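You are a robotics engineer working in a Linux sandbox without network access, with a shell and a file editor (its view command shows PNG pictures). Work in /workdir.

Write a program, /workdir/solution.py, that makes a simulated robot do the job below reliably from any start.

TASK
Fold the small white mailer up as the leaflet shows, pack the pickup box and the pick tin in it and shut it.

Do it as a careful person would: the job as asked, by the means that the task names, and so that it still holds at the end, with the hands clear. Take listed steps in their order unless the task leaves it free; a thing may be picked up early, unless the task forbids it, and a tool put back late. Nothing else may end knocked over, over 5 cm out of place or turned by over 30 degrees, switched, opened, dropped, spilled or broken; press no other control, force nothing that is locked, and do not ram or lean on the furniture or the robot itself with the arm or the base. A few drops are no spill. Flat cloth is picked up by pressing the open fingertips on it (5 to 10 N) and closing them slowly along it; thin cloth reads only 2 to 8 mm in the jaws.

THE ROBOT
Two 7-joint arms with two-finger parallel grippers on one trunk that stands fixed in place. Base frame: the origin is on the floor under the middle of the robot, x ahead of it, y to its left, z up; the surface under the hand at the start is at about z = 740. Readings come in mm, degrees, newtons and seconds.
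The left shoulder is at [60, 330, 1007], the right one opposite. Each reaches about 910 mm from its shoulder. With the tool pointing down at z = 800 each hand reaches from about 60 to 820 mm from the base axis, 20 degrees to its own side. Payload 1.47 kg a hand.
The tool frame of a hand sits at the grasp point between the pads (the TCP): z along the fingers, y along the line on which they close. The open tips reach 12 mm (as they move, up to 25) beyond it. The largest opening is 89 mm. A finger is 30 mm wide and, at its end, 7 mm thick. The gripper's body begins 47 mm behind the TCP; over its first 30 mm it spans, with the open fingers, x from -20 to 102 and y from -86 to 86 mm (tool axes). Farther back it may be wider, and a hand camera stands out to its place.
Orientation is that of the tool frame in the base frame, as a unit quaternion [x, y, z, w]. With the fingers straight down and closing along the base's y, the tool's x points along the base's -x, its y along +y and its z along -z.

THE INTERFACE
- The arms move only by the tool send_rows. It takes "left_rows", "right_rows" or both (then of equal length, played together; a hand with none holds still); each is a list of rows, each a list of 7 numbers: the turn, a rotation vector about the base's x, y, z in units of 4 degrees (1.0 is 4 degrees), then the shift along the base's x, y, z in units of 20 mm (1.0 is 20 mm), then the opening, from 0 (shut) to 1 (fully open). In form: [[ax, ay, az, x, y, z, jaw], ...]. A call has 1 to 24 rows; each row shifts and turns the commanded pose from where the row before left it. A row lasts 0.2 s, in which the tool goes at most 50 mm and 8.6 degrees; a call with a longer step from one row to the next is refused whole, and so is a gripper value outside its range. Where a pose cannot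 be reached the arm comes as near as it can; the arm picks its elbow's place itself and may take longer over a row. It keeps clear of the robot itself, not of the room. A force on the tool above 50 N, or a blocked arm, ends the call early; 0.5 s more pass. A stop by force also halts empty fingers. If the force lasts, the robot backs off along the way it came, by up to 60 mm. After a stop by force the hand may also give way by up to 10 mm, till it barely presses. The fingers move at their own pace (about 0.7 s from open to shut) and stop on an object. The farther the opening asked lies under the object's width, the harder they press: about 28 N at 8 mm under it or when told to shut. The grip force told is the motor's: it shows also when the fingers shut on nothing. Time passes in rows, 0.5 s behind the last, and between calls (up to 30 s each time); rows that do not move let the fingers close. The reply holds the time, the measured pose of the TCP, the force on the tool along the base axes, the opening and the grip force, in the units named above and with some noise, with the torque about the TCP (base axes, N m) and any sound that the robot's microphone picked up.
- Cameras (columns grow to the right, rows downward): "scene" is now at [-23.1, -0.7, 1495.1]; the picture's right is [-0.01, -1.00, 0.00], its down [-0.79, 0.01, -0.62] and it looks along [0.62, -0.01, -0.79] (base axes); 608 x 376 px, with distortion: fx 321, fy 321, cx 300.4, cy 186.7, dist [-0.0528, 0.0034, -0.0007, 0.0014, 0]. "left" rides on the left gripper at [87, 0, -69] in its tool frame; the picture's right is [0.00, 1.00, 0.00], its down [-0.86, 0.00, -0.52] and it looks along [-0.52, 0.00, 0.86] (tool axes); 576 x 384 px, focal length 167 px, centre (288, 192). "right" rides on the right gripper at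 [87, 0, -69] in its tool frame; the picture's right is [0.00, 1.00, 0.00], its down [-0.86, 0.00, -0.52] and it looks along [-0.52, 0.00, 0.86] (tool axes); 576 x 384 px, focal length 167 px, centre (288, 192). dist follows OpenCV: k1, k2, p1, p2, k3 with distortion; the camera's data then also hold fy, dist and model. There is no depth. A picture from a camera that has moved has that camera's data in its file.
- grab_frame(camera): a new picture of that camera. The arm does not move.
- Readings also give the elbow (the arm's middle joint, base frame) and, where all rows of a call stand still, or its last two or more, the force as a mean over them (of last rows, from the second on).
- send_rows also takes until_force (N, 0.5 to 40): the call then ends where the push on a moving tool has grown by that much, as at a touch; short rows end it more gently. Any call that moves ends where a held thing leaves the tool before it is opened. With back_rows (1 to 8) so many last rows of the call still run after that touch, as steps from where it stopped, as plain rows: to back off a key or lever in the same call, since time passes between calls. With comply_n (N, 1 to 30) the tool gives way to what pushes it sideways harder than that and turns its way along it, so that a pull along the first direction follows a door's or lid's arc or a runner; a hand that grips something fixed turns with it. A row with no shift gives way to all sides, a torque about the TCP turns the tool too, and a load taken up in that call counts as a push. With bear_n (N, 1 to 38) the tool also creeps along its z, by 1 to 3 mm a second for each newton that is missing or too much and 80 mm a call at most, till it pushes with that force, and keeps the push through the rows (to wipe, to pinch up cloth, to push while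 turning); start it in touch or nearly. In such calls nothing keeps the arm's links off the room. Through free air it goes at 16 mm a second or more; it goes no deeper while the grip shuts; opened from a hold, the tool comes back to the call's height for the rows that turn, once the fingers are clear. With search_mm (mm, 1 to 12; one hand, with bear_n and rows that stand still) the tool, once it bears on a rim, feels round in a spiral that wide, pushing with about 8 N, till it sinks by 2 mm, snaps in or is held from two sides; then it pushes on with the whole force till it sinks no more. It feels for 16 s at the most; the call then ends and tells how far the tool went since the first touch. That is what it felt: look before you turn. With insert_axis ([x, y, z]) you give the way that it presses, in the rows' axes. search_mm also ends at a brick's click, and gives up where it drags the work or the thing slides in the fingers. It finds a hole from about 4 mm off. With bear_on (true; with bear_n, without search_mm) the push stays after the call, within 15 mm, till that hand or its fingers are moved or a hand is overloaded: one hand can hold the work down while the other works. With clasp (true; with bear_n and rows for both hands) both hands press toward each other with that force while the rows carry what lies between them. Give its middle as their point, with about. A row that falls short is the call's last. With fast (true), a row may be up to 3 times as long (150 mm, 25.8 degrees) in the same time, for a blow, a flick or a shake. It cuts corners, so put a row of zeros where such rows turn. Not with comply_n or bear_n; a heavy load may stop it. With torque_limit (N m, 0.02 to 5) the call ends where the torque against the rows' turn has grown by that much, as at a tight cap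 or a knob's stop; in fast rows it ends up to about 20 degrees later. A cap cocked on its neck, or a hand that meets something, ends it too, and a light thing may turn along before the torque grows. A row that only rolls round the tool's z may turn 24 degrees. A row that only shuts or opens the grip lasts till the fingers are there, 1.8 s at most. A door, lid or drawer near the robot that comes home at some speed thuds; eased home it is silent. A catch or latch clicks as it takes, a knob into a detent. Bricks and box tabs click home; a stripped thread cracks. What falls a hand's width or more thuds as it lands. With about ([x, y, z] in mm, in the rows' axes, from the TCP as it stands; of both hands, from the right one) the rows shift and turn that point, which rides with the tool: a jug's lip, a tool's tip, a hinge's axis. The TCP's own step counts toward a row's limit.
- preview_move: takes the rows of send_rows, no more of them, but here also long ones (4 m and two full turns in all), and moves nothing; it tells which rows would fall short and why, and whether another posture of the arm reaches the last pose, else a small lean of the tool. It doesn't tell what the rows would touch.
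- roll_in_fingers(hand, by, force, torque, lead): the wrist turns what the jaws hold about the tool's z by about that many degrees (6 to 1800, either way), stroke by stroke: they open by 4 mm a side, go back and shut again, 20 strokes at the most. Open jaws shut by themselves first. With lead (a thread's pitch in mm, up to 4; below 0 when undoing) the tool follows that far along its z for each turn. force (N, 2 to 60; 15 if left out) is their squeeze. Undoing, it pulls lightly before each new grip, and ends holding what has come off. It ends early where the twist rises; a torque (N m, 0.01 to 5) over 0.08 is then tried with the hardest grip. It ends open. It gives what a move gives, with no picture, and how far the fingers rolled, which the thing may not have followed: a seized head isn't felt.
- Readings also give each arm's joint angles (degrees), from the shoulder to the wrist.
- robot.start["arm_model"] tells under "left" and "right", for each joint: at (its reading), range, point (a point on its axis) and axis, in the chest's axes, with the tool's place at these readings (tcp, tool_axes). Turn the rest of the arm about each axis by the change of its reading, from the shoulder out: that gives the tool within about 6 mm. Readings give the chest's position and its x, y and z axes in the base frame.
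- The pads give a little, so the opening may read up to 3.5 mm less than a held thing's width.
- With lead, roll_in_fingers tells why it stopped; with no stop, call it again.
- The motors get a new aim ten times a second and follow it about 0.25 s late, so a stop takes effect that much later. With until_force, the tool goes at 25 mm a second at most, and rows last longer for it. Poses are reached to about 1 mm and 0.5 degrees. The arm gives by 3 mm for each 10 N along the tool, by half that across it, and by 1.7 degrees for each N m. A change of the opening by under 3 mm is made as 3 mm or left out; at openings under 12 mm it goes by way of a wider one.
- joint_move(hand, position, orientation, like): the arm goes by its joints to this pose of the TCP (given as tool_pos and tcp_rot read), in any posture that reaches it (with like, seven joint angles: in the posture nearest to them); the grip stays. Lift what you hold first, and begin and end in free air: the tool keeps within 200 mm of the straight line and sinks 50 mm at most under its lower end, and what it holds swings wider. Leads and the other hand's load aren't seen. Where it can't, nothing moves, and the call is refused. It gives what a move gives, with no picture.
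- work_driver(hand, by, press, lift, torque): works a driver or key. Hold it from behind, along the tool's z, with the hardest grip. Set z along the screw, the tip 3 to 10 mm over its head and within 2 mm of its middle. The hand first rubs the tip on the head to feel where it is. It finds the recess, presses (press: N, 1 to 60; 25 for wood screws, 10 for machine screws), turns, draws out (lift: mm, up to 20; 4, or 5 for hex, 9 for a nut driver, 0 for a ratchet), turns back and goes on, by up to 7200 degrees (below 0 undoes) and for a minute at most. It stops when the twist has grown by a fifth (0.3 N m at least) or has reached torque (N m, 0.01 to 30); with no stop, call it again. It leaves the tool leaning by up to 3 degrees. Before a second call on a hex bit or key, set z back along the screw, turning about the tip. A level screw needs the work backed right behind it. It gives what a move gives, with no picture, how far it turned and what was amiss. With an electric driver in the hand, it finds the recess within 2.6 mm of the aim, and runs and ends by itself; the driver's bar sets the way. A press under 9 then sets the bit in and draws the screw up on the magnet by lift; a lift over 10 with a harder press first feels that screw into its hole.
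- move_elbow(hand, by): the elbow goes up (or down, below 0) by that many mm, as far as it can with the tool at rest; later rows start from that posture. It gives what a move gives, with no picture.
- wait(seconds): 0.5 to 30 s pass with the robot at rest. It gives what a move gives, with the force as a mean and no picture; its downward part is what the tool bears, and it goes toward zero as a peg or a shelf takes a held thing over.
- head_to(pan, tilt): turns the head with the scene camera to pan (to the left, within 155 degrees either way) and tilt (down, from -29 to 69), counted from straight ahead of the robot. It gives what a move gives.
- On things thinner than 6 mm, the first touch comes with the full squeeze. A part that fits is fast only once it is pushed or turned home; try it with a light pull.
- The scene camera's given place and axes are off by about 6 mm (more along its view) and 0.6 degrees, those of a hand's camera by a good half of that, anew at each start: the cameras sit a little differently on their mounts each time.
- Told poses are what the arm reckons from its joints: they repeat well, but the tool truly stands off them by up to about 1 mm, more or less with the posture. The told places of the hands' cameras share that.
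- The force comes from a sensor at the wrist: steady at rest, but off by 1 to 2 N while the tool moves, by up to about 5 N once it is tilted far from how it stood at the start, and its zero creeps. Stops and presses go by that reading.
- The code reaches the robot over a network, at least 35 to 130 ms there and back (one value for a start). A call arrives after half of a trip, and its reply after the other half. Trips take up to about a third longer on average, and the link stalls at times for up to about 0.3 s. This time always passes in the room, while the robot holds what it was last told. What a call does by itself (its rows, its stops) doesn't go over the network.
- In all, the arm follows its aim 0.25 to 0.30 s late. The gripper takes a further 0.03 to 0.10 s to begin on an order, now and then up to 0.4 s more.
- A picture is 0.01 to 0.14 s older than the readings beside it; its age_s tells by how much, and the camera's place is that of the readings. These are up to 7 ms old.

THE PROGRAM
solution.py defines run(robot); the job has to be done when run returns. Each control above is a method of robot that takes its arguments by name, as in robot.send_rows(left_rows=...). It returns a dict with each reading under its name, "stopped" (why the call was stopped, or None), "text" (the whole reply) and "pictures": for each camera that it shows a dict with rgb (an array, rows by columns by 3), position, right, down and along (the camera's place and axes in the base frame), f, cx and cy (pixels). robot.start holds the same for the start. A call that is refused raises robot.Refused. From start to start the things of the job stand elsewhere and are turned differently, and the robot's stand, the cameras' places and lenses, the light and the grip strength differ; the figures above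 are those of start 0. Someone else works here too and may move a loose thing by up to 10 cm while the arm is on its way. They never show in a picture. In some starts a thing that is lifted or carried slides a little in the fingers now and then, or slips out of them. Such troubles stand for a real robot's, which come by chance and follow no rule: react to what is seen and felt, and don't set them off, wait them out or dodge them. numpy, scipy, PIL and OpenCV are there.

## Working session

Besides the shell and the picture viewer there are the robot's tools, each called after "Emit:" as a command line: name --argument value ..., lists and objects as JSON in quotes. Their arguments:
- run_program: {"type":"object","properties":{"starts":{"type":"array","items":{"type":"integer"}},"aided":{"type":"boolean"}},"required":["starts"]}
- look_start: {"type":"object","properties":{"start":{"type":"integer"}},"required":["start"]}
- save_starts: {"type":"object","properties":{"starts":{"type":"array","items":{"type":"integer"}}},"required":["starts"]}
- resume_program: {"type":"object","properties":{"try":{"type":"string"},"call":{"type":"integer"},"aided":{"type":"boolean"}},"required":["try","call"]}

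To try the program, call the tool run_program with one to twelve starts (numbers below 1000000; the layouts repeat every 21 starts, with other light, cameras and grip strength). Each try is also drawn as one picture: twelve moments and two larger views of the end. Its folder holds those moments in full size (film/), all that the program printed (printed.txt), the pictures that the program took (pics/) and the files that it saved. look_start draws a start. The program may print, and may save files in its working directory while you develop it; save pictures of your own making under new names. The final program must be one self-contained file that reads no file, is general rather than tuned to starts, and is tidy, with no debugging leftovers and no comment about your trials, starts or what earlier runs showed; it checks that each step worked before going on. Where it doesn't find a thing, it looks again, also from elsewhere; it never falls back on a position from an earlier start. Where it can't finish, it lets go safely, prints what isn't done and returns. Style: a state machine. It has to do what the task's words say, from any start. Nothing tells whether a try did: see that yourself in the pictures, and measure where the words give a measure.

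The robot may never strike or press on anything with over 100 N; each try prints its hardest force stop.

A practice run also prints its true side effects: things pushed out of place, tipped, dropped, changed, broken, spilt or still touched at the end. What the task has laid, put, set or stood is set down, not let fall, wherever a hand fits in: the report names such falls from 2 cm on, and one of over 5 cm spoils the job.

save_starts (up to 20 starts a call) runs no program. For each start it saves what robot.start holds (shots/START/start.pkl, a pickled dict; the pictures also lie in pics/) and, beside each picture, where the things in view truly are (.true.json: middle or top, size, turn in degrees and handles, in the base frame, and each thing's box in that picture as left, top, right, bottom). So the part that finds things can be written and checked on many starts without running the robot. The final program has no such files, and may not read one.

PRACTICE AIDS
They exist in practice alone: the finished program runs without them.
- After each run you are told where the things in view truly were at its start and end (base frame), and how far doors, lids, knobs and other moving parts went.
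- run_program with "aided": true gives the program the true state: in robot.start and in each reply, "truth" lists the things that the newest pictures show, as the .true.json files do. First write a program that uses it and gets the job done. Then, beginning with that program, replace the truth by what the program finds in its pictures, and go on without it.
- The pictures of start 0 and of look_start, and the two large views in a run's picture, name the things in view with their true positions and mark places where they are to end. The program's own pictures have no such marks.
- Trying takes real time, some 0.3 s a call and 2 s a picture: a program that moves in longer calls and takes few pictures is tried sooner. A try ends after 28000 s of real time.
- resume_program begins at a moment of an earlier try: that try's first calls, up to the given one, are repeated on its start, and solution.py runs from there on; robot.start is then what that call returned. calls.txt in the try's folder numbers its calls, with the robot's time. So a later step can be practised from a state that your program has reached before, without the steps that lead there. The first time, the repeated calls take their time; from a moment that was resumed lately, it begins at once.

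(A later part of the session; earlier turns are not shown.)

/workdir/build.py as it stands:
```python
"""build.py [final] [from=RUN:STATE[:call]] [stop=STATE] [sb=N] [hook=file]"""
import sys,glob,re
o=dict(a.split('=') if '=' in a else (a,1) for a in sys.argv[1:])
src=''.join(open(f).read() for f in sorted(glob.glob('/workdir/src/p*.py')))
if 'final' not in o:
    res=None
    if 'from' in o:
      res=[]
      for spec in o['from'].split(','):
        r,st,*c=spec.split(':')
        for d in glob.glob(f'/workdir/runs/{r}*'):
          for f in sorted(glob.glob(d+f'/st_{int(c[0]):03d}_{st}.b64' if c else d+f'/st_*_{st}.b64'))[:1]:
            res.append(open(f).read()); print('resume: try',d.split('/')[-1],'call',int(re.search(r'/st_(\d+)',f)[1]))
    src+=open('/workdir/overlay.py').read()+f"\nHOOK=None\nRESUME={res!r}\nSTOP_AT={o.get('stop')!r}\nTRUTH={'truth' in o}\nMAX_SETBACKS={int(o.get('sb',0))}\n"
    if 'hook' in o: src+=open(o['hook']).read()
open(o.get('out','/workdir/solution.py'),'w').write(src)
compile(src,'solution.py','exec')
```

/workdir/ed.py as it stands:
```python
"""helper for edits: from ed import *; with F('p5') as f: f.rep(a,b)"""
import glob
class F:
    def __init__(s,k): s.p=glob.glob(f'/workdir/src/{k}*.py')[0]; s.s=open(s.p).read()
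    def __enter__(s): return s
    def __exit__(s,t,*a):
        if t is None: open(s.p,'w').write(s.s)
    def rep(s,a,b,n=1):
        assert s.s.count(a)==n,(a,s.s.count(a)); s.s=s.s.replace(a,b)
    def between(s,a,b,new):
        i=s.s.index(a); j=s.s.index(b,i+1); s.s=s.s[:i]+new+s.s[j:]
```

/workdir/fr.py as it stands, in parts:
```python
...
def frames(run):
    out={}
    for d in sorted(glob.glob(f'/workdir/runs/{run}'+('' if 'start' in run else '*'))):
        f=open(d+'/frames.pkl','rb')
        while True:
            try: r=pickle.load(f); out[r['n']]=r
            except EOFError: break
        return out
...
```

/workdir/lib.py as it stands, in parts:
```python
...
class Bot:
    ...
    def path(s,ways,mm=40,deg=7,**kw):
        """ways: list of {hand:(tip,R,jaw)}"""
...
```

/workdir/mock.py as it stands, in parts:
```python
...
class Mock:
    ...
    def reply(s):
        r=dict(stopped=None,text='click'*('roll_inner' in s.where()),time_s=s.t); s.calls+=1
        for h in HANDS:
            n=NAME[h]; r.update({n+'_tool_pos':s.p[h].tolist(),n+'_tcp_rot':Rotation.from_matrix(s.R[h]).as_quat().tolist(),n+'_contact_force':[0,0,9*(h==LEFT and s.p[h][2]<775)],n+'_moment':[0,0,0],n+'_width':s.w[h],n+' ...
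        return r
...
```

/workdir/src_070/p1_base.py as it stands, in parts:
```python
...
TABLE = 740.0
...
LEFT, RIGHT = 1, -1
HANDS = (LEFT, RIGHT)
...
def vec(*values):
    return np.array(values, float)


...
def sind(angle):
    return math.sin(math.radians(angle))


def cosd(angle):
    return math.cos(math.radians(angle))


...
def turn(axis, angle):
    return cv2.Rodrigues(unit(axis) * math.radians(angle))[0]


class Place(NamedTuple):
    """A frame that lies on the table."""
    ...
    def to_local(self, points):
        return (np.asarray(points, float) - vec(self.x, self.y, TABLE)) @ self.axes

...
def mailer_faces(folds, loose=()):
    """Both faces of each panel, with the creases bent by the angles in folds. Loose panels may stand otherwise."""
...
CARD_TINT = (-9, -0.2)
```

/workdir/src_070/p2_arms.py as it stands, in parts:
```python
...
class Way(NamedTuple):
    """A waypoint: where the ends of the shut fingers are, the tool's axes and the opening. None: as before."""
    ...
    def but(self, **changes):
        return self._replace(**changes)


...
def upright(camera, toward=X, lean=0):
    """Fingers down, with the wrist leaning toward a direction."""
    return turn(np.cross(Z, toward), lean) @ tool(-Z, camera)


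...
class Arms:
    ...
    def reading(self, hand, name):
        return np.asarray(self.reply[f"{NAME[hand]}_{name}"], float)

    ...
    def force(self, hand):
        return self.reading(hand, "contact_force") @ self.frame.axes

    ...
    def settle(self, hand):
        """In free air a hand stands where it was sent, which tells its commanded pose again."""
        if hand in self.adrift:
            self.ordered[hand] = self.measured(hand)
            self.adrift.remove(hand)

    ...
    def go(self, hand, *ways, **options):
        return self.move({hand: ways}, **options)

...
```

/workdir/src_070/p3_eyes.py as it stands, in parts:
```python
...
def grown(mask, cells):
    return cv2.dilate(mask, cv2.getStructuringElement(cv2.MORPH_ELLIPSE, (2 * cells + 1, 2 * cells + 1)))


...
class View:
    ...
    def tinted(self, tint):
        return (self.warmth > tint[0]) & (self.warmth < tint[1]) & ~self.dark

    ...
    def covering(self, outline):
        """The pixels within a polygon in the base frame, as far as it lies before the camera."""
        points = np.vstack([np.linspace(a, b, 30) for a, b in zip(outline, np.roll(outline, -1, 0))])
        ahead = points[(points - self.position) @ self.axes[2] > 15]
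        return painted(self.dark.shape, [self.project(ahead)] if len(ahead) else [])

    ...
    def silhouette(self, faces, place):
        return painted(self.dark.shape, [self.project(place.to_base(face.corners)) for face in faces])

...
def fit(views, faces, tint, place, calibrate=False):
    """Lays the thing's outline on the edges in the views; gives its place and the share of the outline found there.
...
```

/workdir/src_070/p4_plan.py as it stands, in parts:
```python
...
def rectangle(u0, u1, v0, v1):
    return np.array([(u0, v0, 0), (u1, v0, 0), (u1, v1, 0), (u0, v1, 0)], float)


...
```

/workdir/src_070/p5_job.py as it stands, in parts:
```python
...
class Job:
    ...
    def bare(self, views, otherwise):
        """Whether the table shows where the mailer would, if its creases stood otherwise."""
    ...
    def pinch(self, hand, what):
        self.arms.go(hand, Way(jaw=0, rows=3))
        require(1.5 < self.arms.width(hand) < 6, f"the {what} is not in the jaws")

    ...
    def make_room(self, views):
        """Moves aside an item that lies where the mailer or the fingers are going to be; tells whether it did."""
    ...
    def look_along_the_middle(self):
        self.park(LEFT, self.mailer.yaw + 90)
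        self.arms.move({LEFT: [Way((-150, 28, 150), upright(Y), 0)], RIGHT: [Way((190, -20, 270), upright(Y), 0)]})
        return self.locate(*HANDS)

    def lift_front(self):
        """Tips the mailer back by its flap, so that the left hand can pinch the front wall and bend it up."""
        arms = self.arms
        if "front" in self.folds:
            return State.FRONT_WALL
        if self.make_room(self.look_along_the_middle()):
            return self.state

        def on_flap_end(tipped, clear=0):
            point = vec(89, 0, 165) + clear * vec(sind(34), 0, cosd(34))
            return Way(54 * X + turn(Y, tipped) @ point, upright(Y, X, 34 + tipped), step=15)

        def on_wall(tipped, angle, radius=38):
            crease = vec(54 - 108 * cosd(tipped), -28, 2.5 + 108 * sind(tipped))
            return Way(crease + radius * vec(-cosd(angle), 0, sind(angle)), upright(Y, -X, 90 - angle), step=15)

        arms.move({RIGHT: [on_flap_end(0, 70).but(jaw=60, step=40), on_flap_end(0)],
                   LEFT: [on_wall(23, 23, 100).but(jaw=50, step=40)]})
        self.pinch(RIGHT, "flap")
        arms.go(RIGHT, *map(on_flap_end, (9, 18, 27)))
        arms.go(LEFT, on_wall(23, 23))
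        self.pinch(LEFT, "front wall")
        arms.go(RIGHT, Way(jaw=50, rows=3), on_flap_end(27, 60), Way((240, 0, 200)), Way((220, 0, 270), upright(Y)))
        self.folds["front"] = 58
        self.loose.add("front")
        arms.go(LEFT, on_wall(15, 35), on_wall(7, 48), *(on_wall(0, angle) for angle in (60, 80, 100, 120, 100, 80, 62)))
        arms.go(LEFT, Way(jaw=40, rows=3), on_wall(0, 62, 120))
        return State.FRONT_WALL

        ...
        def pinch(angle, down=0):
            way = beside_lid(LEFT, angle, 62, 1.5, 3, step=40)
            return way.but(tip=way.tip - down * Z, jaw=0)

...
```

```bash
cd /workdir; grep -l "stopped in row" runs/06[5-9]*/log.txt | while read f; do echo $f; grep "stopped in row" $f | grep -v "as much as\|touch\|held thing" | cut -c1-260; done 2>/dev/null | grep -B1 "stopped" | grep -v "^--" | cut -c1-250
```

```text
runs/065_start11/log.txt
38 58.4 turn_blank:1165  |L -78.5,147.9,0.4 F-1.0,0.3,2.3 w0.0 |R 79.5,-150.4,0.3 F0.6,0.2,0.1 w0.0 #  >> stopped in row 8 (left hand): the force on the tool passed its limit at 50 N (the readings are from after the stop)
runs/066_start11/log.txt
39 60.0 turn_blank:1172  |L -23.1,151.4,2.0 F-1.8,0.9,5.1 w0.0 |R 4.0,-162.2,0.3 F-0.7,-0.3,0.7 w0.0 # M@468,54,742,-6,0 >> stopped in row 7 (left hand): the force on the tool passed its limit at 50 N (the readings are from after the stop)
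40 61.2 turn_blank:1172  |L 2.6,146.6,3.5 F-2.5,0.4,6.4 w0.0 |R -30.2,-161.7,0.7 F0.6,0.4,0.5 w0.0 # M@463,55,742,-18,0 >> stopped in row 4 (left hand): the force on the tool passed its limit at 50 N (the readings are from after the stop)
90 143.1 lift_lid:1239  |R 137.2,0.6,157.0 F-0.2,0.5,0.1 w53.6 # M@443,31,741,-79,0 T=-1 L=10 B=48 >> stopped in row 1 (left hand): the force on the tool passed its limit at 50 N (the readings are from after the stop)
runs/066_start15/log.txt
70 129.3 back_wall:1247>crease:1020  |l -22.5,0.7,6.1 F-1.0,-0.1,4.9 w0.0 |R 19.1,4.9,35.6 F3.2,-0.1,4.4 w0.0 # M@445,35,741,-79,0 B=134 L=-11 >> stopped in row 16 (left hand): the force on the tool passed its limit at 50 N (the readings are from aft
runs/066_start2/log.txt
85 144.7 lift_lid:1239  |R 137.1,1.0,157.3 F-0.1,-0.1,-0.3 w53.2 # M@494,90,741,-80,0 T=-1 L=10 B=48 >> stopped in row 1 (left hand): the force on the tool passed its limit at 50 N (the readings are from after the stop)
runs/066_start4/log.txt
68 115.9 lift_lid:1239  |R 136.9,1.2,157.6 F0.3,0.1,-0.7 w53.1 # M@443,31,741,-80,0 T=-1 L=10 B=48 >> stopped in row 1 (left hand): the force on the tool passed its limit at 50 N (the readings are from after the stop)
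runs/067_start0/log.txt
66 104.5 lift_lid:1258  |R 136.2,1.2,157.4 F-0.5,0.8,-0.7 w52.5 # M@495,29,741,-79,0 T=-1 L=10 B=48 >> stopped in row 1 (left hand): the force on the tool passed its limit at 50 N (the readings are from after the stop)
runs/067_start17/log.txt
68 115.4 back_wall:1266>crease:1031  |l -20.6,0.9,6.0 F-2.7,-1.5,2.7 w0.0 |R 21.4,3.2,36.1 F2.9,0.1,4.1 w0.0 # M@494,34,741,-79,0 B=132 L=-11 rbe=-1 >> stopped in row 16 (left hand): the force on the tool passed its limit at 50 N (the readings are fr
runs/067_start9/log.txt
68 117.8 back_wall:1266>crease:1031  |R 21.1,4.9,36.4 F2.7,0.6,4.4 w0.0 # M@508,33,741,-79,0 B=132 L=-10 rbe=-1 ro=0 >> stopped in row 16 (left hand): the force on the tool passed its limit at 50 N (the readings are from after the stop)
runs/068_start25/log.txt
74 124.9 back_wall:1267>crease:1036  |l -21.3,1.4,6.0 F-2.9,0.2,2.8 w0.0 |R 19.6,4.4,35.9 F2.9,-1.7,6.1 w0.0 # M@447,36,741,-79,0 B=132 L=-11 rbe=-1 rfe=1 >> stopped in row 16 (left hand): the force on the tool passed its limit at 50 N (the readings 
runs/068_start32/log.txt
39 65.0 turn_blank:1192  |L 1.5,150.5,0.4 F-0.6,1.0,0.6 w0.0 |R -30.4,-164.3,0.8 F-0.9,-1.1,0.6 w0.0 # M@465,48,742,-17,0 rbe=1 >> stopped in row 9 (left hand): the force on the tool passed its limit at 50 N (the readings are from after the stop)
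70 118.8 back_wall:1267>crease:1036  |R 18.3,5.8,36.0 F2.2,-0.7,5.5 w0.0 # M@445,38,741,-78,0 B=132 L=-11 lbe=-1 rbe=-1 rfe=1 >> stopped in row 16 (left hand): the force on the tool passed its limit at 50 N (the readings are from after the stop)
runs/069_start54/log.txt
86 148.4 back_wall:1268>crease:1036  |R 19.9,4.4,36.3 F2.9,0.3,3.7 w0.0 # M@495,37,741,-79,0 B=131 L=-10 >> stopped in row 16 (left hand): the force on the tool passed its limit at 50 N (the readings are from after the stop)
runs/069_start58/log.txt
74 119.8 back_wall:1268>crease:1036  |l -21.2,0.2,5.5 F-3.9,-0.7,3.7 w0.0 |R 18.9,3.6,35.9 F2.8,0.4,4.4 w0.0 # M@445,36,741,-79,0 B=133 L=-14 rbe=-1 rfe=1 >> stopped in row 16 (left hand): the force on the tool passed its limit at 50 N (the readings 
runs/069_start60/log.txt
51 90.2 back_wall:1268>crease:1036  |R 21.6,4.2,36.7 F1.9,0.2,3.3 w0.0 # M@445,80,741,-79,0 B=131 L=-7 lbe=-1 rbe=-1 >> stopped in row 16 (left hand): the force on the tool passed its limit at 50 N (the readings are from after the stop)
runs/069_start62/log.txt
69 116.9 back_wall:1268>crease:1036  |R 21.1,4.9,35.9 F3.8,-1.4,4.5 w0.0 # M@492,33,741,-79,0 B=132 L=-10 rbe=-1 >> stopped in row 16 (left hand): the force on the tool passed its limit at 50 N (the readings are from after the stop)
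runs/069_start66/log.txt
127 220.4 ears:1367  |L -89.2,124.6,31.8 F-1.9,1.4,3.9 w0.0 |r 0.6,-32.7,8.3 F-2.6,-2.5,7.1 w0.0 # M@497,4,741,-2,0 lfe=-23 F=74 B=68 >> stopped in row 11 (left hand): the force on the tool passed its limit at 50 N (the readings are from after the st
```

```bash
cd /workdir && cat h4.py | head -40; cat > h5.py <<'E'
def HOOK(self):
    arms=self.arms; P=self.robot
    arms.adrift.update(HANDS)
    arms.settle(RIGHT); arms.settle(LEFT)
    self.look_along_the_middle()
    def on_flap_end(tipped, clear=0):
        point = vec(89, 0, 165) + clear * vec(sind(34), 0, cosd(34))
        return Way(54 * X + turn(Y, tipped) @ point, upright(Y, X, 34 + tipped), step=15)
    arms.go(RIGHT, on_flap_end(0, 70).but(jaw=60, step=40), on_flap_end(0))
    self.pinch(RIGHT,'flap')
    for a in (3,6,9,12,15,18,21,24,27,30,34,38,42,27,15,0,-10,-20,0,9,18,27):
        arms.go(RIGHT,on_flap_end(a))
        T={t['name'].replace('small white mailer ',''):t for t in arms.reply['truth']}
        m=T['small white mailer']
        print(a,m['centre'],m.get('tilt'),*[T.get(k,{}).get('now') for k in ('back wall','lid','tuck flap','left back ear','right back ear','front wall')],arms.force(RIGHT),arms.reading(RIGHT,'moment'))
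    raise SystemExit
E
python3 build.py sb=6 stop=SQUARE_UP from=072_start123:LIFT_FRONT hook=h5.py
```

```text
def _left(self):
    arms = self.arms
    self.look_from_both_sides()
    self.raise_side_wall(LEFT)
    def brace(u, z, jaw, step=40):
        return jaws_at((u, -88, z), upright(-Y), jaw, step)
    self.leave_front_wall(RIGHT)
    arms.go(RIGHT, self.lookout(RIGHT).but(jaw=88))
    self.locate(RIGHT)
    arms.go(RIGHT, brace(3, 80, 88), brace(3, 68, 88), brace(3, 49, 88, 5))
    arms.go(RIGHT, *(brace(*st) for st in ((2, 48, 80), (1, 46.5, 72), (0, 45, 64), (-1, 44, 56), (-1, 44, 56), (-1, 44, 56))))
    arms.go(RIGHT, brace(-1, 45.5, 62).but(rows=2))
    side = LEFT
    for station in ((45, 72, 98, 5), (43, 64, 94, 15), (50, 58, 90, 20), (52, 44, 90, 15), (50, 30, 90, 10), (51, 18, 90, 3), (54, 11, 90),
                    (62, 13, 90), (70, 15, 90), (74, 17, 90), (77, 17, 90), (80, 17, 90), (76, 15, 90), (70, 15, 90)):
        arms.go(side, astride(side, *station))
        if np.linalg.norm(arms.force(side)) > 22: raise SystemExit
    raise SystemExit
Job.left_wall = _left
resume: try 072_start123 call 55
```

Emit:
resume_program --try "071_start123" --call 56 --aided true

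```text
start 123: the program ran to its end; ended at 126 s after 29 calls; force stops 0; side effects: pk box flap is still touched; picture: runs/074_start123/film.png
truly, at the start (base frame, mm): small white mailer middle [511.0, -25.0, 741.0], turned -99.0 degrees; pickup box middle [515.0, 314.0, 749.0], turned -84.0 degrees; small white mailer inside top [515.0, -26.0, 743.0], turned -99.0 degrees; pick tin middle [503.0, -298.0, 748.0], turned -18.0 degrees; small white mailer right front ear middle [413.0, -120.0, 741.0], turned to -0.0 degrees (shut 90.0, open 0.0); small white mailer right wall top middle [488.0, -174.0, 741.0], turned to 0.0 degrees (shut 90.0, open 0.0); small white mailer right inner wall middle [483.0, -206.0, 741.0], turned to 0.0 degrees (shut 90.0, open 0.0); small white mailer right outer wall middle [493.0, -142.0, 741.0], turned to -0.0 degrees (shut 90.0, open 0.0); small white mailer left front ear middle [447.0, 95.0, 741.0], turned to -0.0 degrees (shut 90.0, open 0.0); small white mailer right back ear middle [576.0, -145.0, 741.0], turned to 0.0 degrees (shut 90.0, open 0.0); small white mailer left inner wall middle [539.0, 156.0, 741.0], turned to 0.0 degrees (shut 90.0, open 0.0); small white mailer left wall top middle [534.0, 124.0, 741.0], turned to 0.0 degrees (shut 90.0, open 0.0); small white mailer front wall middle [429.0, -12.0, 741.0], turned to 0.0 degrees (shut 90.0, open 0.0); small white mailer left outer wall middle [529.0, 92.0, 741.0], turned to -0.0 degrees (shut 90.0, open 0.0); small white mailer back wall middle [594.0, -38.0, 741.0], turned to -0.0 degrees (shut 90.0, open 0.0); small white mailer right lid wing middle [660.0, -148.0, 741.0], turned to 0.0 degrees (shut 90.0, open 0.0)
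truly, at the end (base frame, mm): small white mailer middle [444.0, 94.0, 761.0], turned -169.0 degrees; pickup box middle [515.0, 314.0, 749.0], turned -84.0 degrees; small white mailer inside top [445.0, 90.0, 761.0], turned -169.0 degrees; pick tin middle [503.0, -298.0, 748.0], turned -18.0 degrees; small white mailer tuck flap middle [483.0, -110.0, 845.0], turned to 2.9 degrees (shut 90.0, open 0.0); small white mailer lid middle [470.0, -42.0, 810.0], turned to -21.4 degrees (shut 90.0, open 0.0); small white mailer right lid wing middle [374.0, -60.0, 810.0], turned to 0.0 degrees (shut 90.0, open 0.0); small white mailer left lid wing middle [567.0, -24.0, 809.0], turned to 0.0 degrees (shut 90.0, open 0.0); small white mailer front wall middle [430.0, 171.0, 788.0], turned to 1.2 degrees (shut 90.0, open 0.0); small white mailer left front ear middle [537.0, 190.0, 788.0], turned to 0.4 degrees (shut 90.0, open 0.0); small white mailer back wall middle [458.0, 24.0, 765.0], turned to 66.3 degrees (shut 90.0, open 0.0); small white mailer right front ear middle [323.0, 150.0, 789.0], turned to 0.1 degrees (shut 90.0, open 0.0); small white mailer right back ear middle [352.0, 2.0, 762.0], turned to -10.7 degrees (shut 90.0, open 0.0); small white mailer left back ear middle [564.0, 43.0, 761.0], turned to -8.0 degrees (shut 90.0, open 0.0); small white mailer left outer wall middle [560.0, 116.0, 761.0], turned to 0.4 degrees (shut 90.0, open 0.0); small white mailer left wall top middle [593.0, 122.0, 761.0], turned to 1.1 degrees (shut 90.0, open 0.0)
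truly, parts that move: small white mailer right front ear turns from 90 (shut) to 0 (open) degrees: -0 at the start, -0 to 0.1 on the way, 0.1 at the end; small white mailer right wall top turns from 90 (shut) to 0 (open) degrees: 0 at the start, 0 to 0 on the way, -0 at the end; small white mailer right inner wall turns from 90 (shut) to 0 (open) degrees: 0 at the start, 0 to 0 on the way, 0 at the end; small white mailer right outer wall turns from 90 (shut) to 0 (open) degrees: -0 at the start, -0 to 0.2 on the way, 0.2 at the end; small white mailer left front ear turns from 90 (shut) to 0 (open) degrees: -0 at the start, -0 to 0.4 on the way, 0.4 at the end; small white mailer right back ear turns from 90 (shut) to 0 (open) degrees: 0 at the start, -19.1 to 0 on the way, -10.7 at the end; small white mailer left inner wall turns from 90 (shut) to 0 (open) degrees: 0 at the start, 0 to 0 on the way, 0 at the end; small white mailer left wall top turns from 90 (shut) to 0 (open) degrees: 0 at the start, 0 to 1.2 on the way, 1.1 at the end
3 [445.0, 96.0, 742.0] 0 71.7 -19.7 1.3 -17.3 -19.1 1.2 [ 0.2 -0.2  0.4] [ 0.  -0.1 -0. ]
6 [445.0, 96.0, 742.0] 0 69.6 -21.1 1.7 -16.7 -18.5 1.2 [ 0.6 -0.5  1.9] [ 0.1 -0.1 -0.1]
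9 [445.0, 95.0, 742.0] 0 67.5 -22.4 2.0 -14.6 -16.9 1.2 [ 0.5 -0.4  1.3] [ 0.1 -0.  -0. ]
12 [445.0, 95.0, 743.0] 0 65.1 -22.6 2.1 -13.6 -15.8 1.2 [ 0.8 -0.7  2. ] [ 0.1 -0.1 -0. ]
15 [446.0, 95.0, 743.0] 0 62.3 -23.2 2.3 -12.5 -13.9 1.2 [ 1.  -0.5  1.9] [0.1 0.  0. ]
18 [445.0, 96.0, 743.0] 1 59.2 -23.2 2.5 -10.8 -13.2 1.2 [ 0.9 -0.1  1.7] [ 0.1 -0.1 -0.1]
21 [444.0, 96.0, 744.0] 1 56.6 -23.8 3.2 -10.1 -12.4 1.2 [ 0.7 -0.5  1.4] [ 0.  -0.1 -0.1]
24 [445.0, 97.0, 744.0] 1 52.9 -23.5 3.2 -8.8 -11.1 1.2 [ 0.6 -0.5  0.9] [ 0. -0.  0.]
27 [445.0, 96.0, 744.0] 1 50.3 -23.6 2.9 -8.1 -10.5 1.2 [ 0.7 -0.5  1.4] [ 0.  -0.1  0. ]
30 [445.0, 95.0, 744.0] 1 47.9 -23.9 3.3 -7.2 -9.5 1.2 [ 1.1 -0.3  1.8] [ 0. -0.  0.]
34 [444.0, 95.0, 751.0] 8 50.3 -23.0 3.4 -5.7 -9.3 1.2 [ 0.7 -0.   1.1] [-0.  -0.1 -0. ]
38 [446.0, 94.0, 759.0] 15 51.3 -21.3 3.0 -7.6 -9.2 1.2 [1.  0.  1.1] [ 0. -0. -0.]
42 [446.0, 93.0, 763.0] 20 51.7 -21.0 3.1 -5.8 -9.1 1.2 [ 1.2 -0.5  1.1] [ 0.1 -0.1 -0. ]
27 [446.0, 97.0, 749.0] 6 53.2 -20.9 2.7 -7.3 -10.0 1.2 [ 1.  -0.4  1.1] [ 0. -0. -0.]
15 [444.0, 98.0, 745.0] 2 61.5 -20.4 1.9 -11.2 -13.5 1.2 [ 0.6 -0.3  0.4] [ 0.1 -0.   0. ]
0 [444.0, 99.0, 742.0] 0 72.3 -17.9 1.5 -13.9 -14.0 1.2 [ 0.5 -0.5 -0.1] [ 0.1 -0.   0. ]
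-10 [444.0, 101.0, 742.0] 0 82.0 -17.2 1.2 -13.9 -14.0 1.2 [ 0.4 -0.4  0.1] [ 0. -0. -0.]
-20 [443.0, 103.0, 742.0] 0 91.1 -16.5 1.6 -13.9 -14.0 1.2 [ 0.1 -0.8  0.1] [-0.  0.  0.]
0 [444.0, 99.0, 742.0] 0 73.7 -19.5 2.0 -13.9 -14.0 1.2 [ 0.2 -0.4  0.5] [-0.  -0.1 -0. ]
9 [445.0, 97.0, 743.0] 1 66.8 -20.4 1.7 -12.8 -14.0 1.2 [ 0.5 -0.2  1.3] [ 0.1 -0.1 -0. ]
18 [445.0, 96.0, 752.0] 10 66.7 -21.5 2.5 -9.5 -13.5 1.2 [ 0.6 -0.4  1.5] [ 0.1 -0.1 -0. ]
27 [444.0, 94.0, 761.0] 19 66.3 -21.4 2.9 -8.0 -10.8 1.2 [0.9 0.1 1.4] [ 0. -0.  0.]
end t 126.4 calls 84 T=3 L=-22 B=67 F=1 lbe=-8 rbe=-11 lo=1 lt=1
```

```bash
cd /workdir && cat > e6.py <<'E'
from ed import *
with F('p5') as f:
    f.rep('''        if self.make_room(self.look_along_the_middle()):
            return self.state

        def on_flap_end''','''        views = self.look_along_the_middle()
        if self.make_room(views):
            return self.state
        sag = 0 if self.bare(views, {"back": 55}) else 18

        def on_flap_end''')
    f.rep('''[on_flap_end(0, 70).but(jaw=60, step=40), on_flap_end(0)]''','''[on_flap_end(sag, 70).but(jaw=60, step=40), on_flap_end(sag)]''')
    f.rep('''        arms.go(RIGHT, *map(on_flap_end, (9, 18, 27)))
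''','''        if sag:  # A back wall that has sunk is bent up again, or it would not lever the base up.
            arms.go(RIGHT, *map(on_flap_end, (9, 0, -10, -20, -10, 0)))
        arms.go(RIGHT, *map(on_flap_end, (9, 18, 27)))
''')
E
python3 e6.py; cat > t6.py <<'E'
exec(open('/workdir/fr.py').read())
import os
def share(views,folds,mailer,edge,otherwise):
    table = rectangle(edge + 8, edge + 330, -420, 420) + TABLE * Z
    card = total = 0
    for view in views:
        region = view.silhouette(mailer_faces(folds | otherwise), mailer) & view.covering(table)
        region = (region > grown(view.silhouette(mailer_faces(folds), mailer), 3)) & ~view.dark
        card, total = card + np.sum(region & view.tinted(CARD_TINT)), total + np.sum(region)
    return total, card/max(total,1)
for d in sorted(glob.glob('/workdir/runs/06[89]_*'))+sorted(glob.glob('/workdir/runs/07[23]_*')):
    F=frames(os.path.basename(d)); out=[]
    for n,r in F.items():
        if r['camera']=='left' and any('lift_front' in w for w in r['where']) and n+1 in F:
            vs=[view(r),view(F[n+1])]
            pl,s=fit(vs,mailer_faces(r['folds'],r['loose']),CARD_TINT,Place(*r['mailer']))
            out.append('B=%d L=%d %d %.2f'%(r['A']['B'],r['A']['L'],*share(vs,r['folds'],pl,r['edge'],{'back':55})))
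    print(d[-12:],out)
E
python3 t6.py; python3 build.py sb=6 stop=RIGHT_EARS from=072_start123:LIFT_FRONT
```

```text
/068_start17 ['B=74 L=-18 6585 0.00']
/068_start19 ['B=74 L=-17 5420 0.00']
/068_start21 ['B=72 L=-16 5781 0.00']
/068_start22 ['B=74 L=-16 5406 0.00']
/068_start23 ['B=74 L=-16 5940 0.00']
/068_start24 ['B=73 L=-16 5121 0.00']
/068_start25 ['B=72 L=-14 6775 0.00']
/068_start27 ['B=74 L=-18 5512 0.00']
/068_start29 ['B=74 L=-18 5726 0.00']
/068_start32 ['B=75 L=-18 6578 0.00']
/068_start35 ['B=74 L=-17 6142 0.00']
s/068_start7 ['B=74 L=-16 5699 0.00']
/069_start47 ['B=75 L=-18 5459 0.00']
/069_start51 ['B=69 L=-12 5713 0.00']
/069_start52 ['B=70 L=-11 5182 0.00']
/069_start54 ['B=75 L=-19 6693 0.00']
/069_start55 ['B=76 L=-19 6082 0.00']
/069_start57 ['B=74 L=-18 6042 0.00']
/069_start58 ['B=73 L=-15 6710 0.00']
/069_start60 ['B=77 L=-21 6408 0.00']
/069_start62 ['B=76 L=-20 6797 0.00']
/069_start66 ['B=74 L=-16 5759 0.00']
/069_start69 ['B=75 L=-17 5658 0.00']
/069_start77 ['B=71 L=-12 6438 0.00']
072_start123 ['B=74 L=-17 6252 0.00']
073_start123 ['B=75 L=-19 6897 0.00', 'B=57 L=-23 6246 1.00', 'B=57 L=-23 6377 1.00', 'B=57 L=-23 6315 1.00']
resume: try 072_start123 call 55
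```

Emit:
resume_program --try "071_start123" --call 56 --aided true

```text
start 123: the program ran to its end; ended at 256 s after 87 calls; force stops 0; side effects: none; picture: runs/075_start123/film.png
truly, at the start (base frame, mm): small white mailer middle [511.0, -25.0, 741.0], turned -99.0 degrees; pickup box middle [515.0, 314.0, 749.0], turned -84.0 degrees; small white mailer inside top [515.0, -26.0, 743.0], turned -99.0 degrees; pick tin middle [503.0, -298.0, 748.0], turned -18.0 degrees; small white mailer right front ear middle [413.0, -120.0, 741.0], turned to -0.0 degrees (shut 90.0, open 0.0); small white mailer right wall top middle [488.0, -174.0, 741.0], turned to 0.0 degrees (shut 90.0, open 0.0); small white mailer right inner wall middle [483.0, -206.0, 741.0], turned to 0.0 degrees (shut 90.0, open 0.0); small white mailer right outer wall middle [493.0, -142.0, 741.0], turned to -0.0 degrees (shut 90.0, open 0.0); small white mailer left front ear middle [447.0, 95.0, 741.0], turned to -0.0 degrees (shut 90.0, open 0.0); small white mailer right back ear middle [576.0, -145.0, 741.0], turned to 0.0 degrees (shut 90.0, open 0.0); small white mailer left inner wall middle [539.0, 156.0, 741.0], turned to 0.0 degrees (shut 90.0, open 0.0); small white mailer left wall top middle [534.0, 124.0, 741.0], turned to 0.0 degrees (shut 90.0, open 0.0); small white mailer front wall middle [429.0, -12.0, 741.0], turned to 0.0 degrees (shut 90.0, open 0.0); small white mailer left outer wall middle [529.0, 92.0, 741.0], turned to -0.0 degrees (shut 90.0, open 0.0); small white mailer back wall middle [594.0, -38.0, 741.0], turned to -0.0 degrees (shut 90.0, open 0.0); small white mailer right lid wing middle [660.0, -148.0, 741.0], turned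 to 0.0 degrees (shut 90.0, open 0.0)
truly, at the end (base frame, mm): small white mailer middle [470.0, 4.0, 741.0], turned -90.0 degrees; pickup box middle [515.0, 314.0, 749.0], turned -84.0 degrees; small white mailer inside top [474.0, 4.0, 743.0], turned -90.0 degrees; pick tin middle [503.0, -298.0, 748.0], turned -18.0 degrees; small white mailer front wall middle [411.0, 4.0, 770.0], turned to 79.6 degrees (shut 90.0, open 0.0); small white mailer left front ear middle [399.0, 110.0, 767.0], turned to -31.2 degrees (shut 90.0, open 0.0); small white mailer left outer wall middle [470.0, 122.0, 742.0], turned to 0.0 degrees (shut 90.0, open 0.0); small white mailer back wall middle [535.0, 4.0, 769.0], turned to 68.3 degrees (shut 90.0, open 0.0); small white mailer right front ear middle [399.0, -101.0, 767.0], turned to -31.2 degrees (shut 90.0, open 0.0); small white mailer left back ear middle [540.0, 112.0, 765.0], turned to -14.3 degrees (shut 90.0, open 0.0); small white mailer lid middle [580.0, 4.0, 836.0], turned to -19.6 degrees (shut 90.0, open 0.0); small white mailer left wall top middle [470.0, 155.0, 742.0], turned to 0.1 degrees (shut 90.0, open 0.0); small white mailer left lid wing middle [581.0, 103.0, 836.0], turned to 0.0 degrees (shut 90.0, open 0.0); small white mailer left inner wall middle [470.0, 188.0, 742.0], turned to 0.0 degrees (shut 90.0, open 0.0); small white mailer right outer wall middle [470.0, -114.0, 742.0], turned to 0.2 degrees (shut 90.0, open 0.0); small white mailer right back ear middle [540.0, -104.0, 766.0], turned to -13.9 degrees (shut 90.0, open 0.0)
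truly, parts that move: small white mailer right front ear turns from 90 (shut) to 0 (open) degrees: -0 at the start, -60.5 to 0.1 on the way, -31.2 at the end; small white mailer right wall top turns from 90 (shut) to 0 (open) degrees: 0 at the start, 0 to 0 on the way, -0 at the end; small white mailer right inner wall turns from 90 (shut) to 0 (open) degrees: 0 at the start, -0.1 to 0 on the way, -0.1 at the end; small white mailer right outer wall turns from 90 (shut) to 0 (open) degrees: -0 at the start, -0 to 1 on the way, 0.2 at the end; small white mailer left front ear turns from 90 (shut) to 0 (open) degrees: -0 at the start, -60.5 to 0.4 on the way, -31.2 at the end; small white mailer right back ear turns from 90 (shut) to 0 (open) degrees: 0 at the start, -19.1 to 0 on the way, -13.9 at the end; small white mailer left inner wall turns from 90 (shut) to 0 (open) degrees: 0 at the start, 0 to 0 on the way, 0 at the end; small white mailer left wall top turns from 90 (shut) to 0 (open) degrees: 0 at the start, 0 to 0.1 on the way, 0.1 at the end
call 65 LIFT_FRONT: the front wall is not in the jaws
call 82 LIFT_FRONT: the front wall is not in the jaws
call 99 LIFT_FRONT: the front wall is not in the jaws
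stop before RIGHT_EARS call 142 t 256.3 T=1 L=-20 B=69 F=80 lbe=-14 rbe=-14 rfe=-31 lfe=-31
end t 256.3 calls 142 T=1 L=-20 B=69 F=80 lbe=-14 rbe=-14 lo=0 ro=0 rfe=-31 lfe=-31
```

```bash
cd /workdir && python3 lg.py 075_start123 0 118 | grep -v "park\|let_go" | cut -c1-200
```

```text
##### 075_start123
===== LIFT_FRONT after call 55 L=-18 B=75 F=1 lbe=-20 rbe=-20
   locate: err -1.2,-1.6,-0.4 before 7.4,-1.2,-0.5
62 lift_front:1299>pinch:1029  |R 142,-2,161 F0,-0,0 w3.0 # M@445,97,742,-80,0 T=1 B=74
63 lift_front:1302  |R 208,-1,103 F0,-0,1 w3.0 # M@445,95,744,-79,1 T=4 L=-25 B=51 rbe=-11 lbe=-8
!!!!! SETBACK the front wall is not in the jaws
===== LIFT_FRONT after call 71 L=-23 B=57 F=1 lbe=-10 rbe=-11
   locate: err -0.4,-1.5,-0.7 before -2.2,-1.4,-0.4
78 lift_front:1299>pinch:1029  |R 190,0,129 F1,-0,1 w3.0 # M@445,95,742,-79,0 T=2 B=58
79 lift_front:1301  |R 143,0,165 F0,0,0 w3.0 # M@445,97,742,-80,0 T=0 L=-17 B=73 rbe=-14 lbe=-14
80 lift_front:1302  |R 208,0,108 F1,-0,2 w3.0 # M@444,95,755,-79,12 T=2 L=-23 B=62 rbe=-12 lbe=-10
81 lift_front:1303  |L -84,-27,60 F-7,-0,1 w50.3 |hF6,-0,5 # M@446,84,751,-79,10 T=4 L=-36 B=71 lo=1
82 lift_front:1304>pinch:1029  |L -84,-27,60 F-7,1,2 |hF6,-0,5 # M@448,77,759,-79,19 T=5 L=-43 ro=1 B=86 rbe=-14
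!!!!! SETBACK the front wall is not in the jaws
===== LIFT_FRONT after call 88 L=-22 B=67 F=1 lbe=-14 rbe=-14
   locate: err -0.8,-1.7,-0.6 before 0.8,-0.7,-0.7
95 lift_front:1299>pinch:1029  |R 189,-0,129 F1,-0,1 w3.0 # M@443,96,750,-79,7 T=2 B=66 lbe=-12
96 lift_front:1301  |R 143,-0,165 F0,0,0 w3.0 # M@444,96,742,-80,0 T=-1 L=-17 B=74 lbe=-14
97 lift_front:1302  |R 208,-0,107 F1,-0,2 w3.0 # M@443,96,752,-79,9 T=2 L=-23 B=59 rbe=-12 lbe=-9
98 lift_front:1303  |L -82,-27,60 F-4,0,0 w50.3 # M@444,92,750,-79,9 T=1 L=-24 B=61
99 lift_front:1304>pinch:1029  |L -83,-27,60 F-6,-0,2 |hF5,0.0,4 # M@446,86,758,-79,17 T=3 L=-31 B=75
!!!!! SETBACK the front wall is not in the jaws
===== LIFT_FRONT after call 105 L=-22 B=67 F=1 lbe=-14 rbe=-14
   locate: err -1.5,-1.2,-0.7 before -1.6,-0.5,-0.6
111 lift_front:1297  |L -138,-28,84 F-0,-0,0 w50.0 |R 189,0,130 F0,-0,0 w59.9 # M@441,99,742,-79,0 L=-23
112 lift_front:1299>pinch:1029  |R 189,0,130 F0,-0,1 w3.0 # M@442,98,750,-79,7 T=2 B=66 lbe=-12
113 lift_front:1301  |R 142,-0,166 F0,0,1 w3.0 # M@440,100,742,-79,0 T=0 L=-17 B=73 lbe=-14
114 lift_front:1302  |R 208,-0,107 F1,-0,2 w3.0 # M@441,96,761,-79,18 T=2 L=-22 B=67 rbe=-11 lbe=-10
115 lift_front:1303  |L -80,-28,60 F-0,0,-0 w50.0 # M@442,96,761,-79,19
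116 lift_front:1304>pinch:1029  |L -80,-28,60 F-1,0,-0 w3.3 # M@442,95,765,-79,23 F=0 L=-20 B=70
117 lift_front:1305  |R 220,-0,270 F0,-0,0 w50.0 # lbe=-12
118 lift_front:1308  |L -72,-28,36 F-0,-0,0 w3.0 # M@440,98,743,-80,2 F=60 rbe=-14
119 219.4 lift_front:1309  |L -110.5,-28.0,109.1 F-0.1,0.0,-0.3 w40.0 # M@440,98,741,-80,0 F=56
```

```bash
cd /workdir && cat > h5.py <<'E'
def HOOK(self):
    arms=self.arms; P=self.robot
    arms.adrift.update(HANDS)
    arms.settle(RIGHT); arms.settle(LEFT)
    self.look_along_the_middle()
    print('edge',self.edge)
    def on_flap_end(tipped, clear=0, lift=0):
        point = vec(89, 0, 165) + clear * vec(sind(34), 0, cosd(34))
        return Way(54 * X + lift*Z + turn(Y, tipped) @ point, upright(Y, X, 34 + tipped), step=15)
    def show(*a):
        T={t['name'].replace('small white mailer ',''):t for t in arms.reply['truth']}
        m=T['small white mailer']; loc=lambda k: self.mailer.to_local(T[k]['centre']) if k in T else None
        print(*a,loc('small white mailer'),m.get('tilt'),'F',loc('front wall'),*[T.get(k,{}).get('now') for k in ('back wall','lid','tuck flap','left back ear','right back ear')],arms.force(RIGHT))
    arms.go(RIGHT, on_flap_end(0, 70).but(jaw=60, step=40), on_flap_end(0))
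    self.pinch(RIGHT,'flap')
    for lift,end in ((12,33),(0,27),(12,33),(0,27),(6,30),(0,27),(6,30),(18,36),(-4,27),(12,33),(-4,27),(12,33)):
        arms.go(RIGHT,*(on_flap_end(end*k/3,0,lift*min(1,k/2)) for k in (1,2,3)))
        show(lift,end)
        arms.go(RIGHT,*map(on_flap_end,(18,9,0,-10,-20,-10,0)))
    raise SystemExit
E
python3 build.py sb=6 stop=SQUARE_UP from=072_start123:LIFT_FRONT hook=h5.py
```

```text
resume: try 072_start123 call 55
```

Emit:
resume_program --try "071_start123" --call 56 --aided true

```text
start 123: the program ran to its end; ended at 182 s after 31 calls; force stops 0; side effects: pk box flap is still touched; picture: runs/076_start123/film.png
truly, at the start (base frame, mm): small white mailer middle [511.0, -25.0, 741.0], turned -99.0 degrees; pickup box middle [515.0, 314.0, 749.0], turned -84.0 degrees; small white mailer inside top [515.0, -26.0, 743.0], turned -99.0 degrees; pick tin middle [503.0, -298.0, 748.0], turned -18.0 degrees; small white mailer right front ear middle [413.0, -120.0, 741.0], turned to -0.0 degrees (shut 90.0, open 0.0); small white mailer right wall top middle [488.0, -174.0, 741.0], turned to 0.0 degrees (shut 90.0, open 0.0); small white mailer right inner wall middle [483.0, -206.0, 741.0], turned to 0.0 degrees (shut 90.0, open 0.0); small white mailer right outer wall middle [493.0, -142.0, 741.0], turned to -0.0 degrees (shut 90.0, open 0.0); small white mailer left front ear middle [447.0, 95.0, 741.0], turned to -0.0 degrees (shut 90.0, open 0.0); small white mailer right back ear middle [576.0, -145.0, 741.0], turned to 0.0 degrees (shut 90.0, open 0.0); small white mailer left inner wall middle [539.0, 156.0, 741.0], turned to 0.0 degrees (shut 90.0, open 0.0); small white mailer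 left wall top middle [534.0, 124.0, 741.0], turned to 0.0 degrees (shut 90.0, open 0.0); small white mailer front wall middle [429.0, -12.0, 741.0], turned to 0.0 degrees (shut 90.0, open 0.0); small white mailer left outer wall middle [529.0, 92.0, 741.0], turned to -0.0 degrees (shut 90.0, open 0.0); small white mailer back wall middle [594.0, -38.0, 741.0], turned to -0.0 degrees (shut 90.0, open 0.0); small white mailer right lid wing middle [660.0, -148.0, 741.0], turned to 0.0 degrees (shut 90.0, open 0.0)
truly, at the end (base frame, mm): small white mailer middle [437.0, 104.0, 742.0], turned -169.0 degrees; pickup box middle [515.0, 314.0, 749.0], turned -84.0 degrees; small white mailer inside top [438.0, 101.0, 744.0], turned -169.0 degrees; pick tin middle [503.0, -298.0, 748.0], turned -18.0 degrees; small white mailer tuck flap middle [468.0, -42.0, 904.0], turned to 2.6 degrees (shut 90.0, open 0.0); small white mailer lid middle [458.0, 2.0, 840.0], turned to -17.6 degrees (shut 90.0, open 0.0); small white mailer right lid wing middle [362.0, -17.0, 842.0], turned to 0.0 degrees (shut 90.0, open 0.0); small white mailer left lid wing middle [555.0, 21.0, 840.0], turned to 0.0 degrees (shut 90.0, open 0.0); small white mailer front wall middle [421.0, 186.0, 743.0], turned to 1.0 degrees (shut 90.0, open 0.0); small white mailer back wall middle [450.0, 42.0, 770.0], turned to 71.1 degrees (shut 90.0, open 0.0); small white mailer left front ear middle [527.0, 206.0, 742.0], turned to 0.8 degrees (shut 90.0, open 0.0); small white mailer right back ear middle [345.0, 16.0, 768.0], turned to -14.0 degrees (shut 90.0, open 0.0); small white mailer left back ear middle [556.0, 58.0, 766.0], turned to -13.9 degrees (shut 90.0, open 0.0); small white mailer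 right front ear middle [314.0, 164.0, 744.0], turned to 0.1 degrees (shut 90.0, open 0.0); small white mailer left outer wall middle [553.0, 128.0, 742.0], turned to 0.8 degrees (shut 90.0, open 0.0); small white mailer left wall top middle [585.0, 134.0, 742.0], turned to 0.3 degrees (shut 90.0, open 0.0)
truly, parts that move: small white mailer right front ear turns from 90 (shut) to 0 (open) degrees: -0 at the start, -0 to 0.1 on the way, 0.1 at the end; small white mailer right wall top turns from 90 (shut) to 0 (open) degrees: 0 at the start, 0 to 0 on the way, -0 at the end; small white mailer right inner wall turns from 90 (shut) to 0 (open) degrees: 0 at the start, 0 to 0 on the way, 0 at the end; small white mailer right outer wall turns from 90 (shut) to 0 (open) degrees: -0 at the start, -0 to 0.2 on the way, 0.2 at the end; small white mailer left front ear turns from 90 (shut) to 0 (open) degrees: -0 at the start, -0 to 0.8 on the way, 0.8 at the end; small white mailer right back ear turns from 90 (shut) to 0 (open) degrees: 0 at the start, -19.1 to 0 on the way, -14 at the end; small white mailer left inner wall turns from 90 (shut) to 0 (open) degrees: 0 at the start, 0 to 0 on the way, 0 at the end; small white mailer left wall top turns from 90 (shut) to 0 (open) degrees: 0 at the start, 0 to 1.3 on the way, 0.3 at the end
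edge 330
12 33 [12.2  2.5 25. ] 21 F [-65.1   2.7  56. ] 66.6 -21.2 -0.8 -11.3 -13.4 [ 0.6 -0.   0.8]
0 27 [ 4.1  3.  21. ] 19 F [-75.1   3.5  48. ] 65.8 -20.7 2.6 -8.1 -11.6 [ 1.1 -0.4  1.2]
12 33 [10.   1.9 25. ] 21 F [-67.4   1.1  56. ] 66.7 -20.9 -1.3 -10.6 -14.0 [ 0.7 -0.3  0.8]
0 27 [ 3.8  1.  21. ] 19 F [-74.7   0.4  49. ] 66.8 -21.3 2.5 -7.6 -11.9 [ 0.6 -0.1  1. ]
6 30 [ 6.7  0.5 23. ] 21 F [-70.6   0.7  53. ] 66.6 -20.5 0.7 -8.2 -13.3 [ 0.6 -0.1  0.9]
0 27 [ 2.8  1.2 21. ] 19 F [-75.7   0.6  49. ] 66.9 -21.5 3.1 -7.3 -11.6 [1.  0.1 1.1]
6 30 [ 6.5 -0.5 24. ] 21 F [-71.9  -1.1  54. ] 66.8 -20.5 0.9 -8.6 -13.5 [1.4 0.2 1.1]
18 36 [12.6 -0.6 26. ] 22 F [-64.9  -1.4  58. ] 66.8 -21.1 -2.7 -11.0 -14.0 [ 1.1 -0.1  0.5]
-4 27 [-0.7 -1.2 23. ] 21 F [-78.2  -2.   54. ] 66.9 -20.7 4.2 -6.3 -11.5 [ 0.7 -0.3  1.1]
12 33 [ 8.1 -2.9 24. ] 21 F [-69.3  -3.6  55. ] 66.6 -20.8 -1.2 -9.6 -14.0 [0.8 0.  0.7]
-4 27 [-0.9 -2.2 22. ] 21 F [-78.6  -4.   52. ] 66.7 -20.5 3.9 -5.7 -11.4 [ 0.9 -0.3  1.7]
12 33 [ 7.1 -2.7 25. ] 22 F [-70.3  -3.5  56. ] 66.7 -20.5 -1.0 -9.1 -14.0 [ 0.8 -0.1  1.2]
end t 181.9 calls 86 T=3 L=-18 B=71 F=1 lbe=-14 rbe=-14 lt=0 lo=1 lfe=1
```

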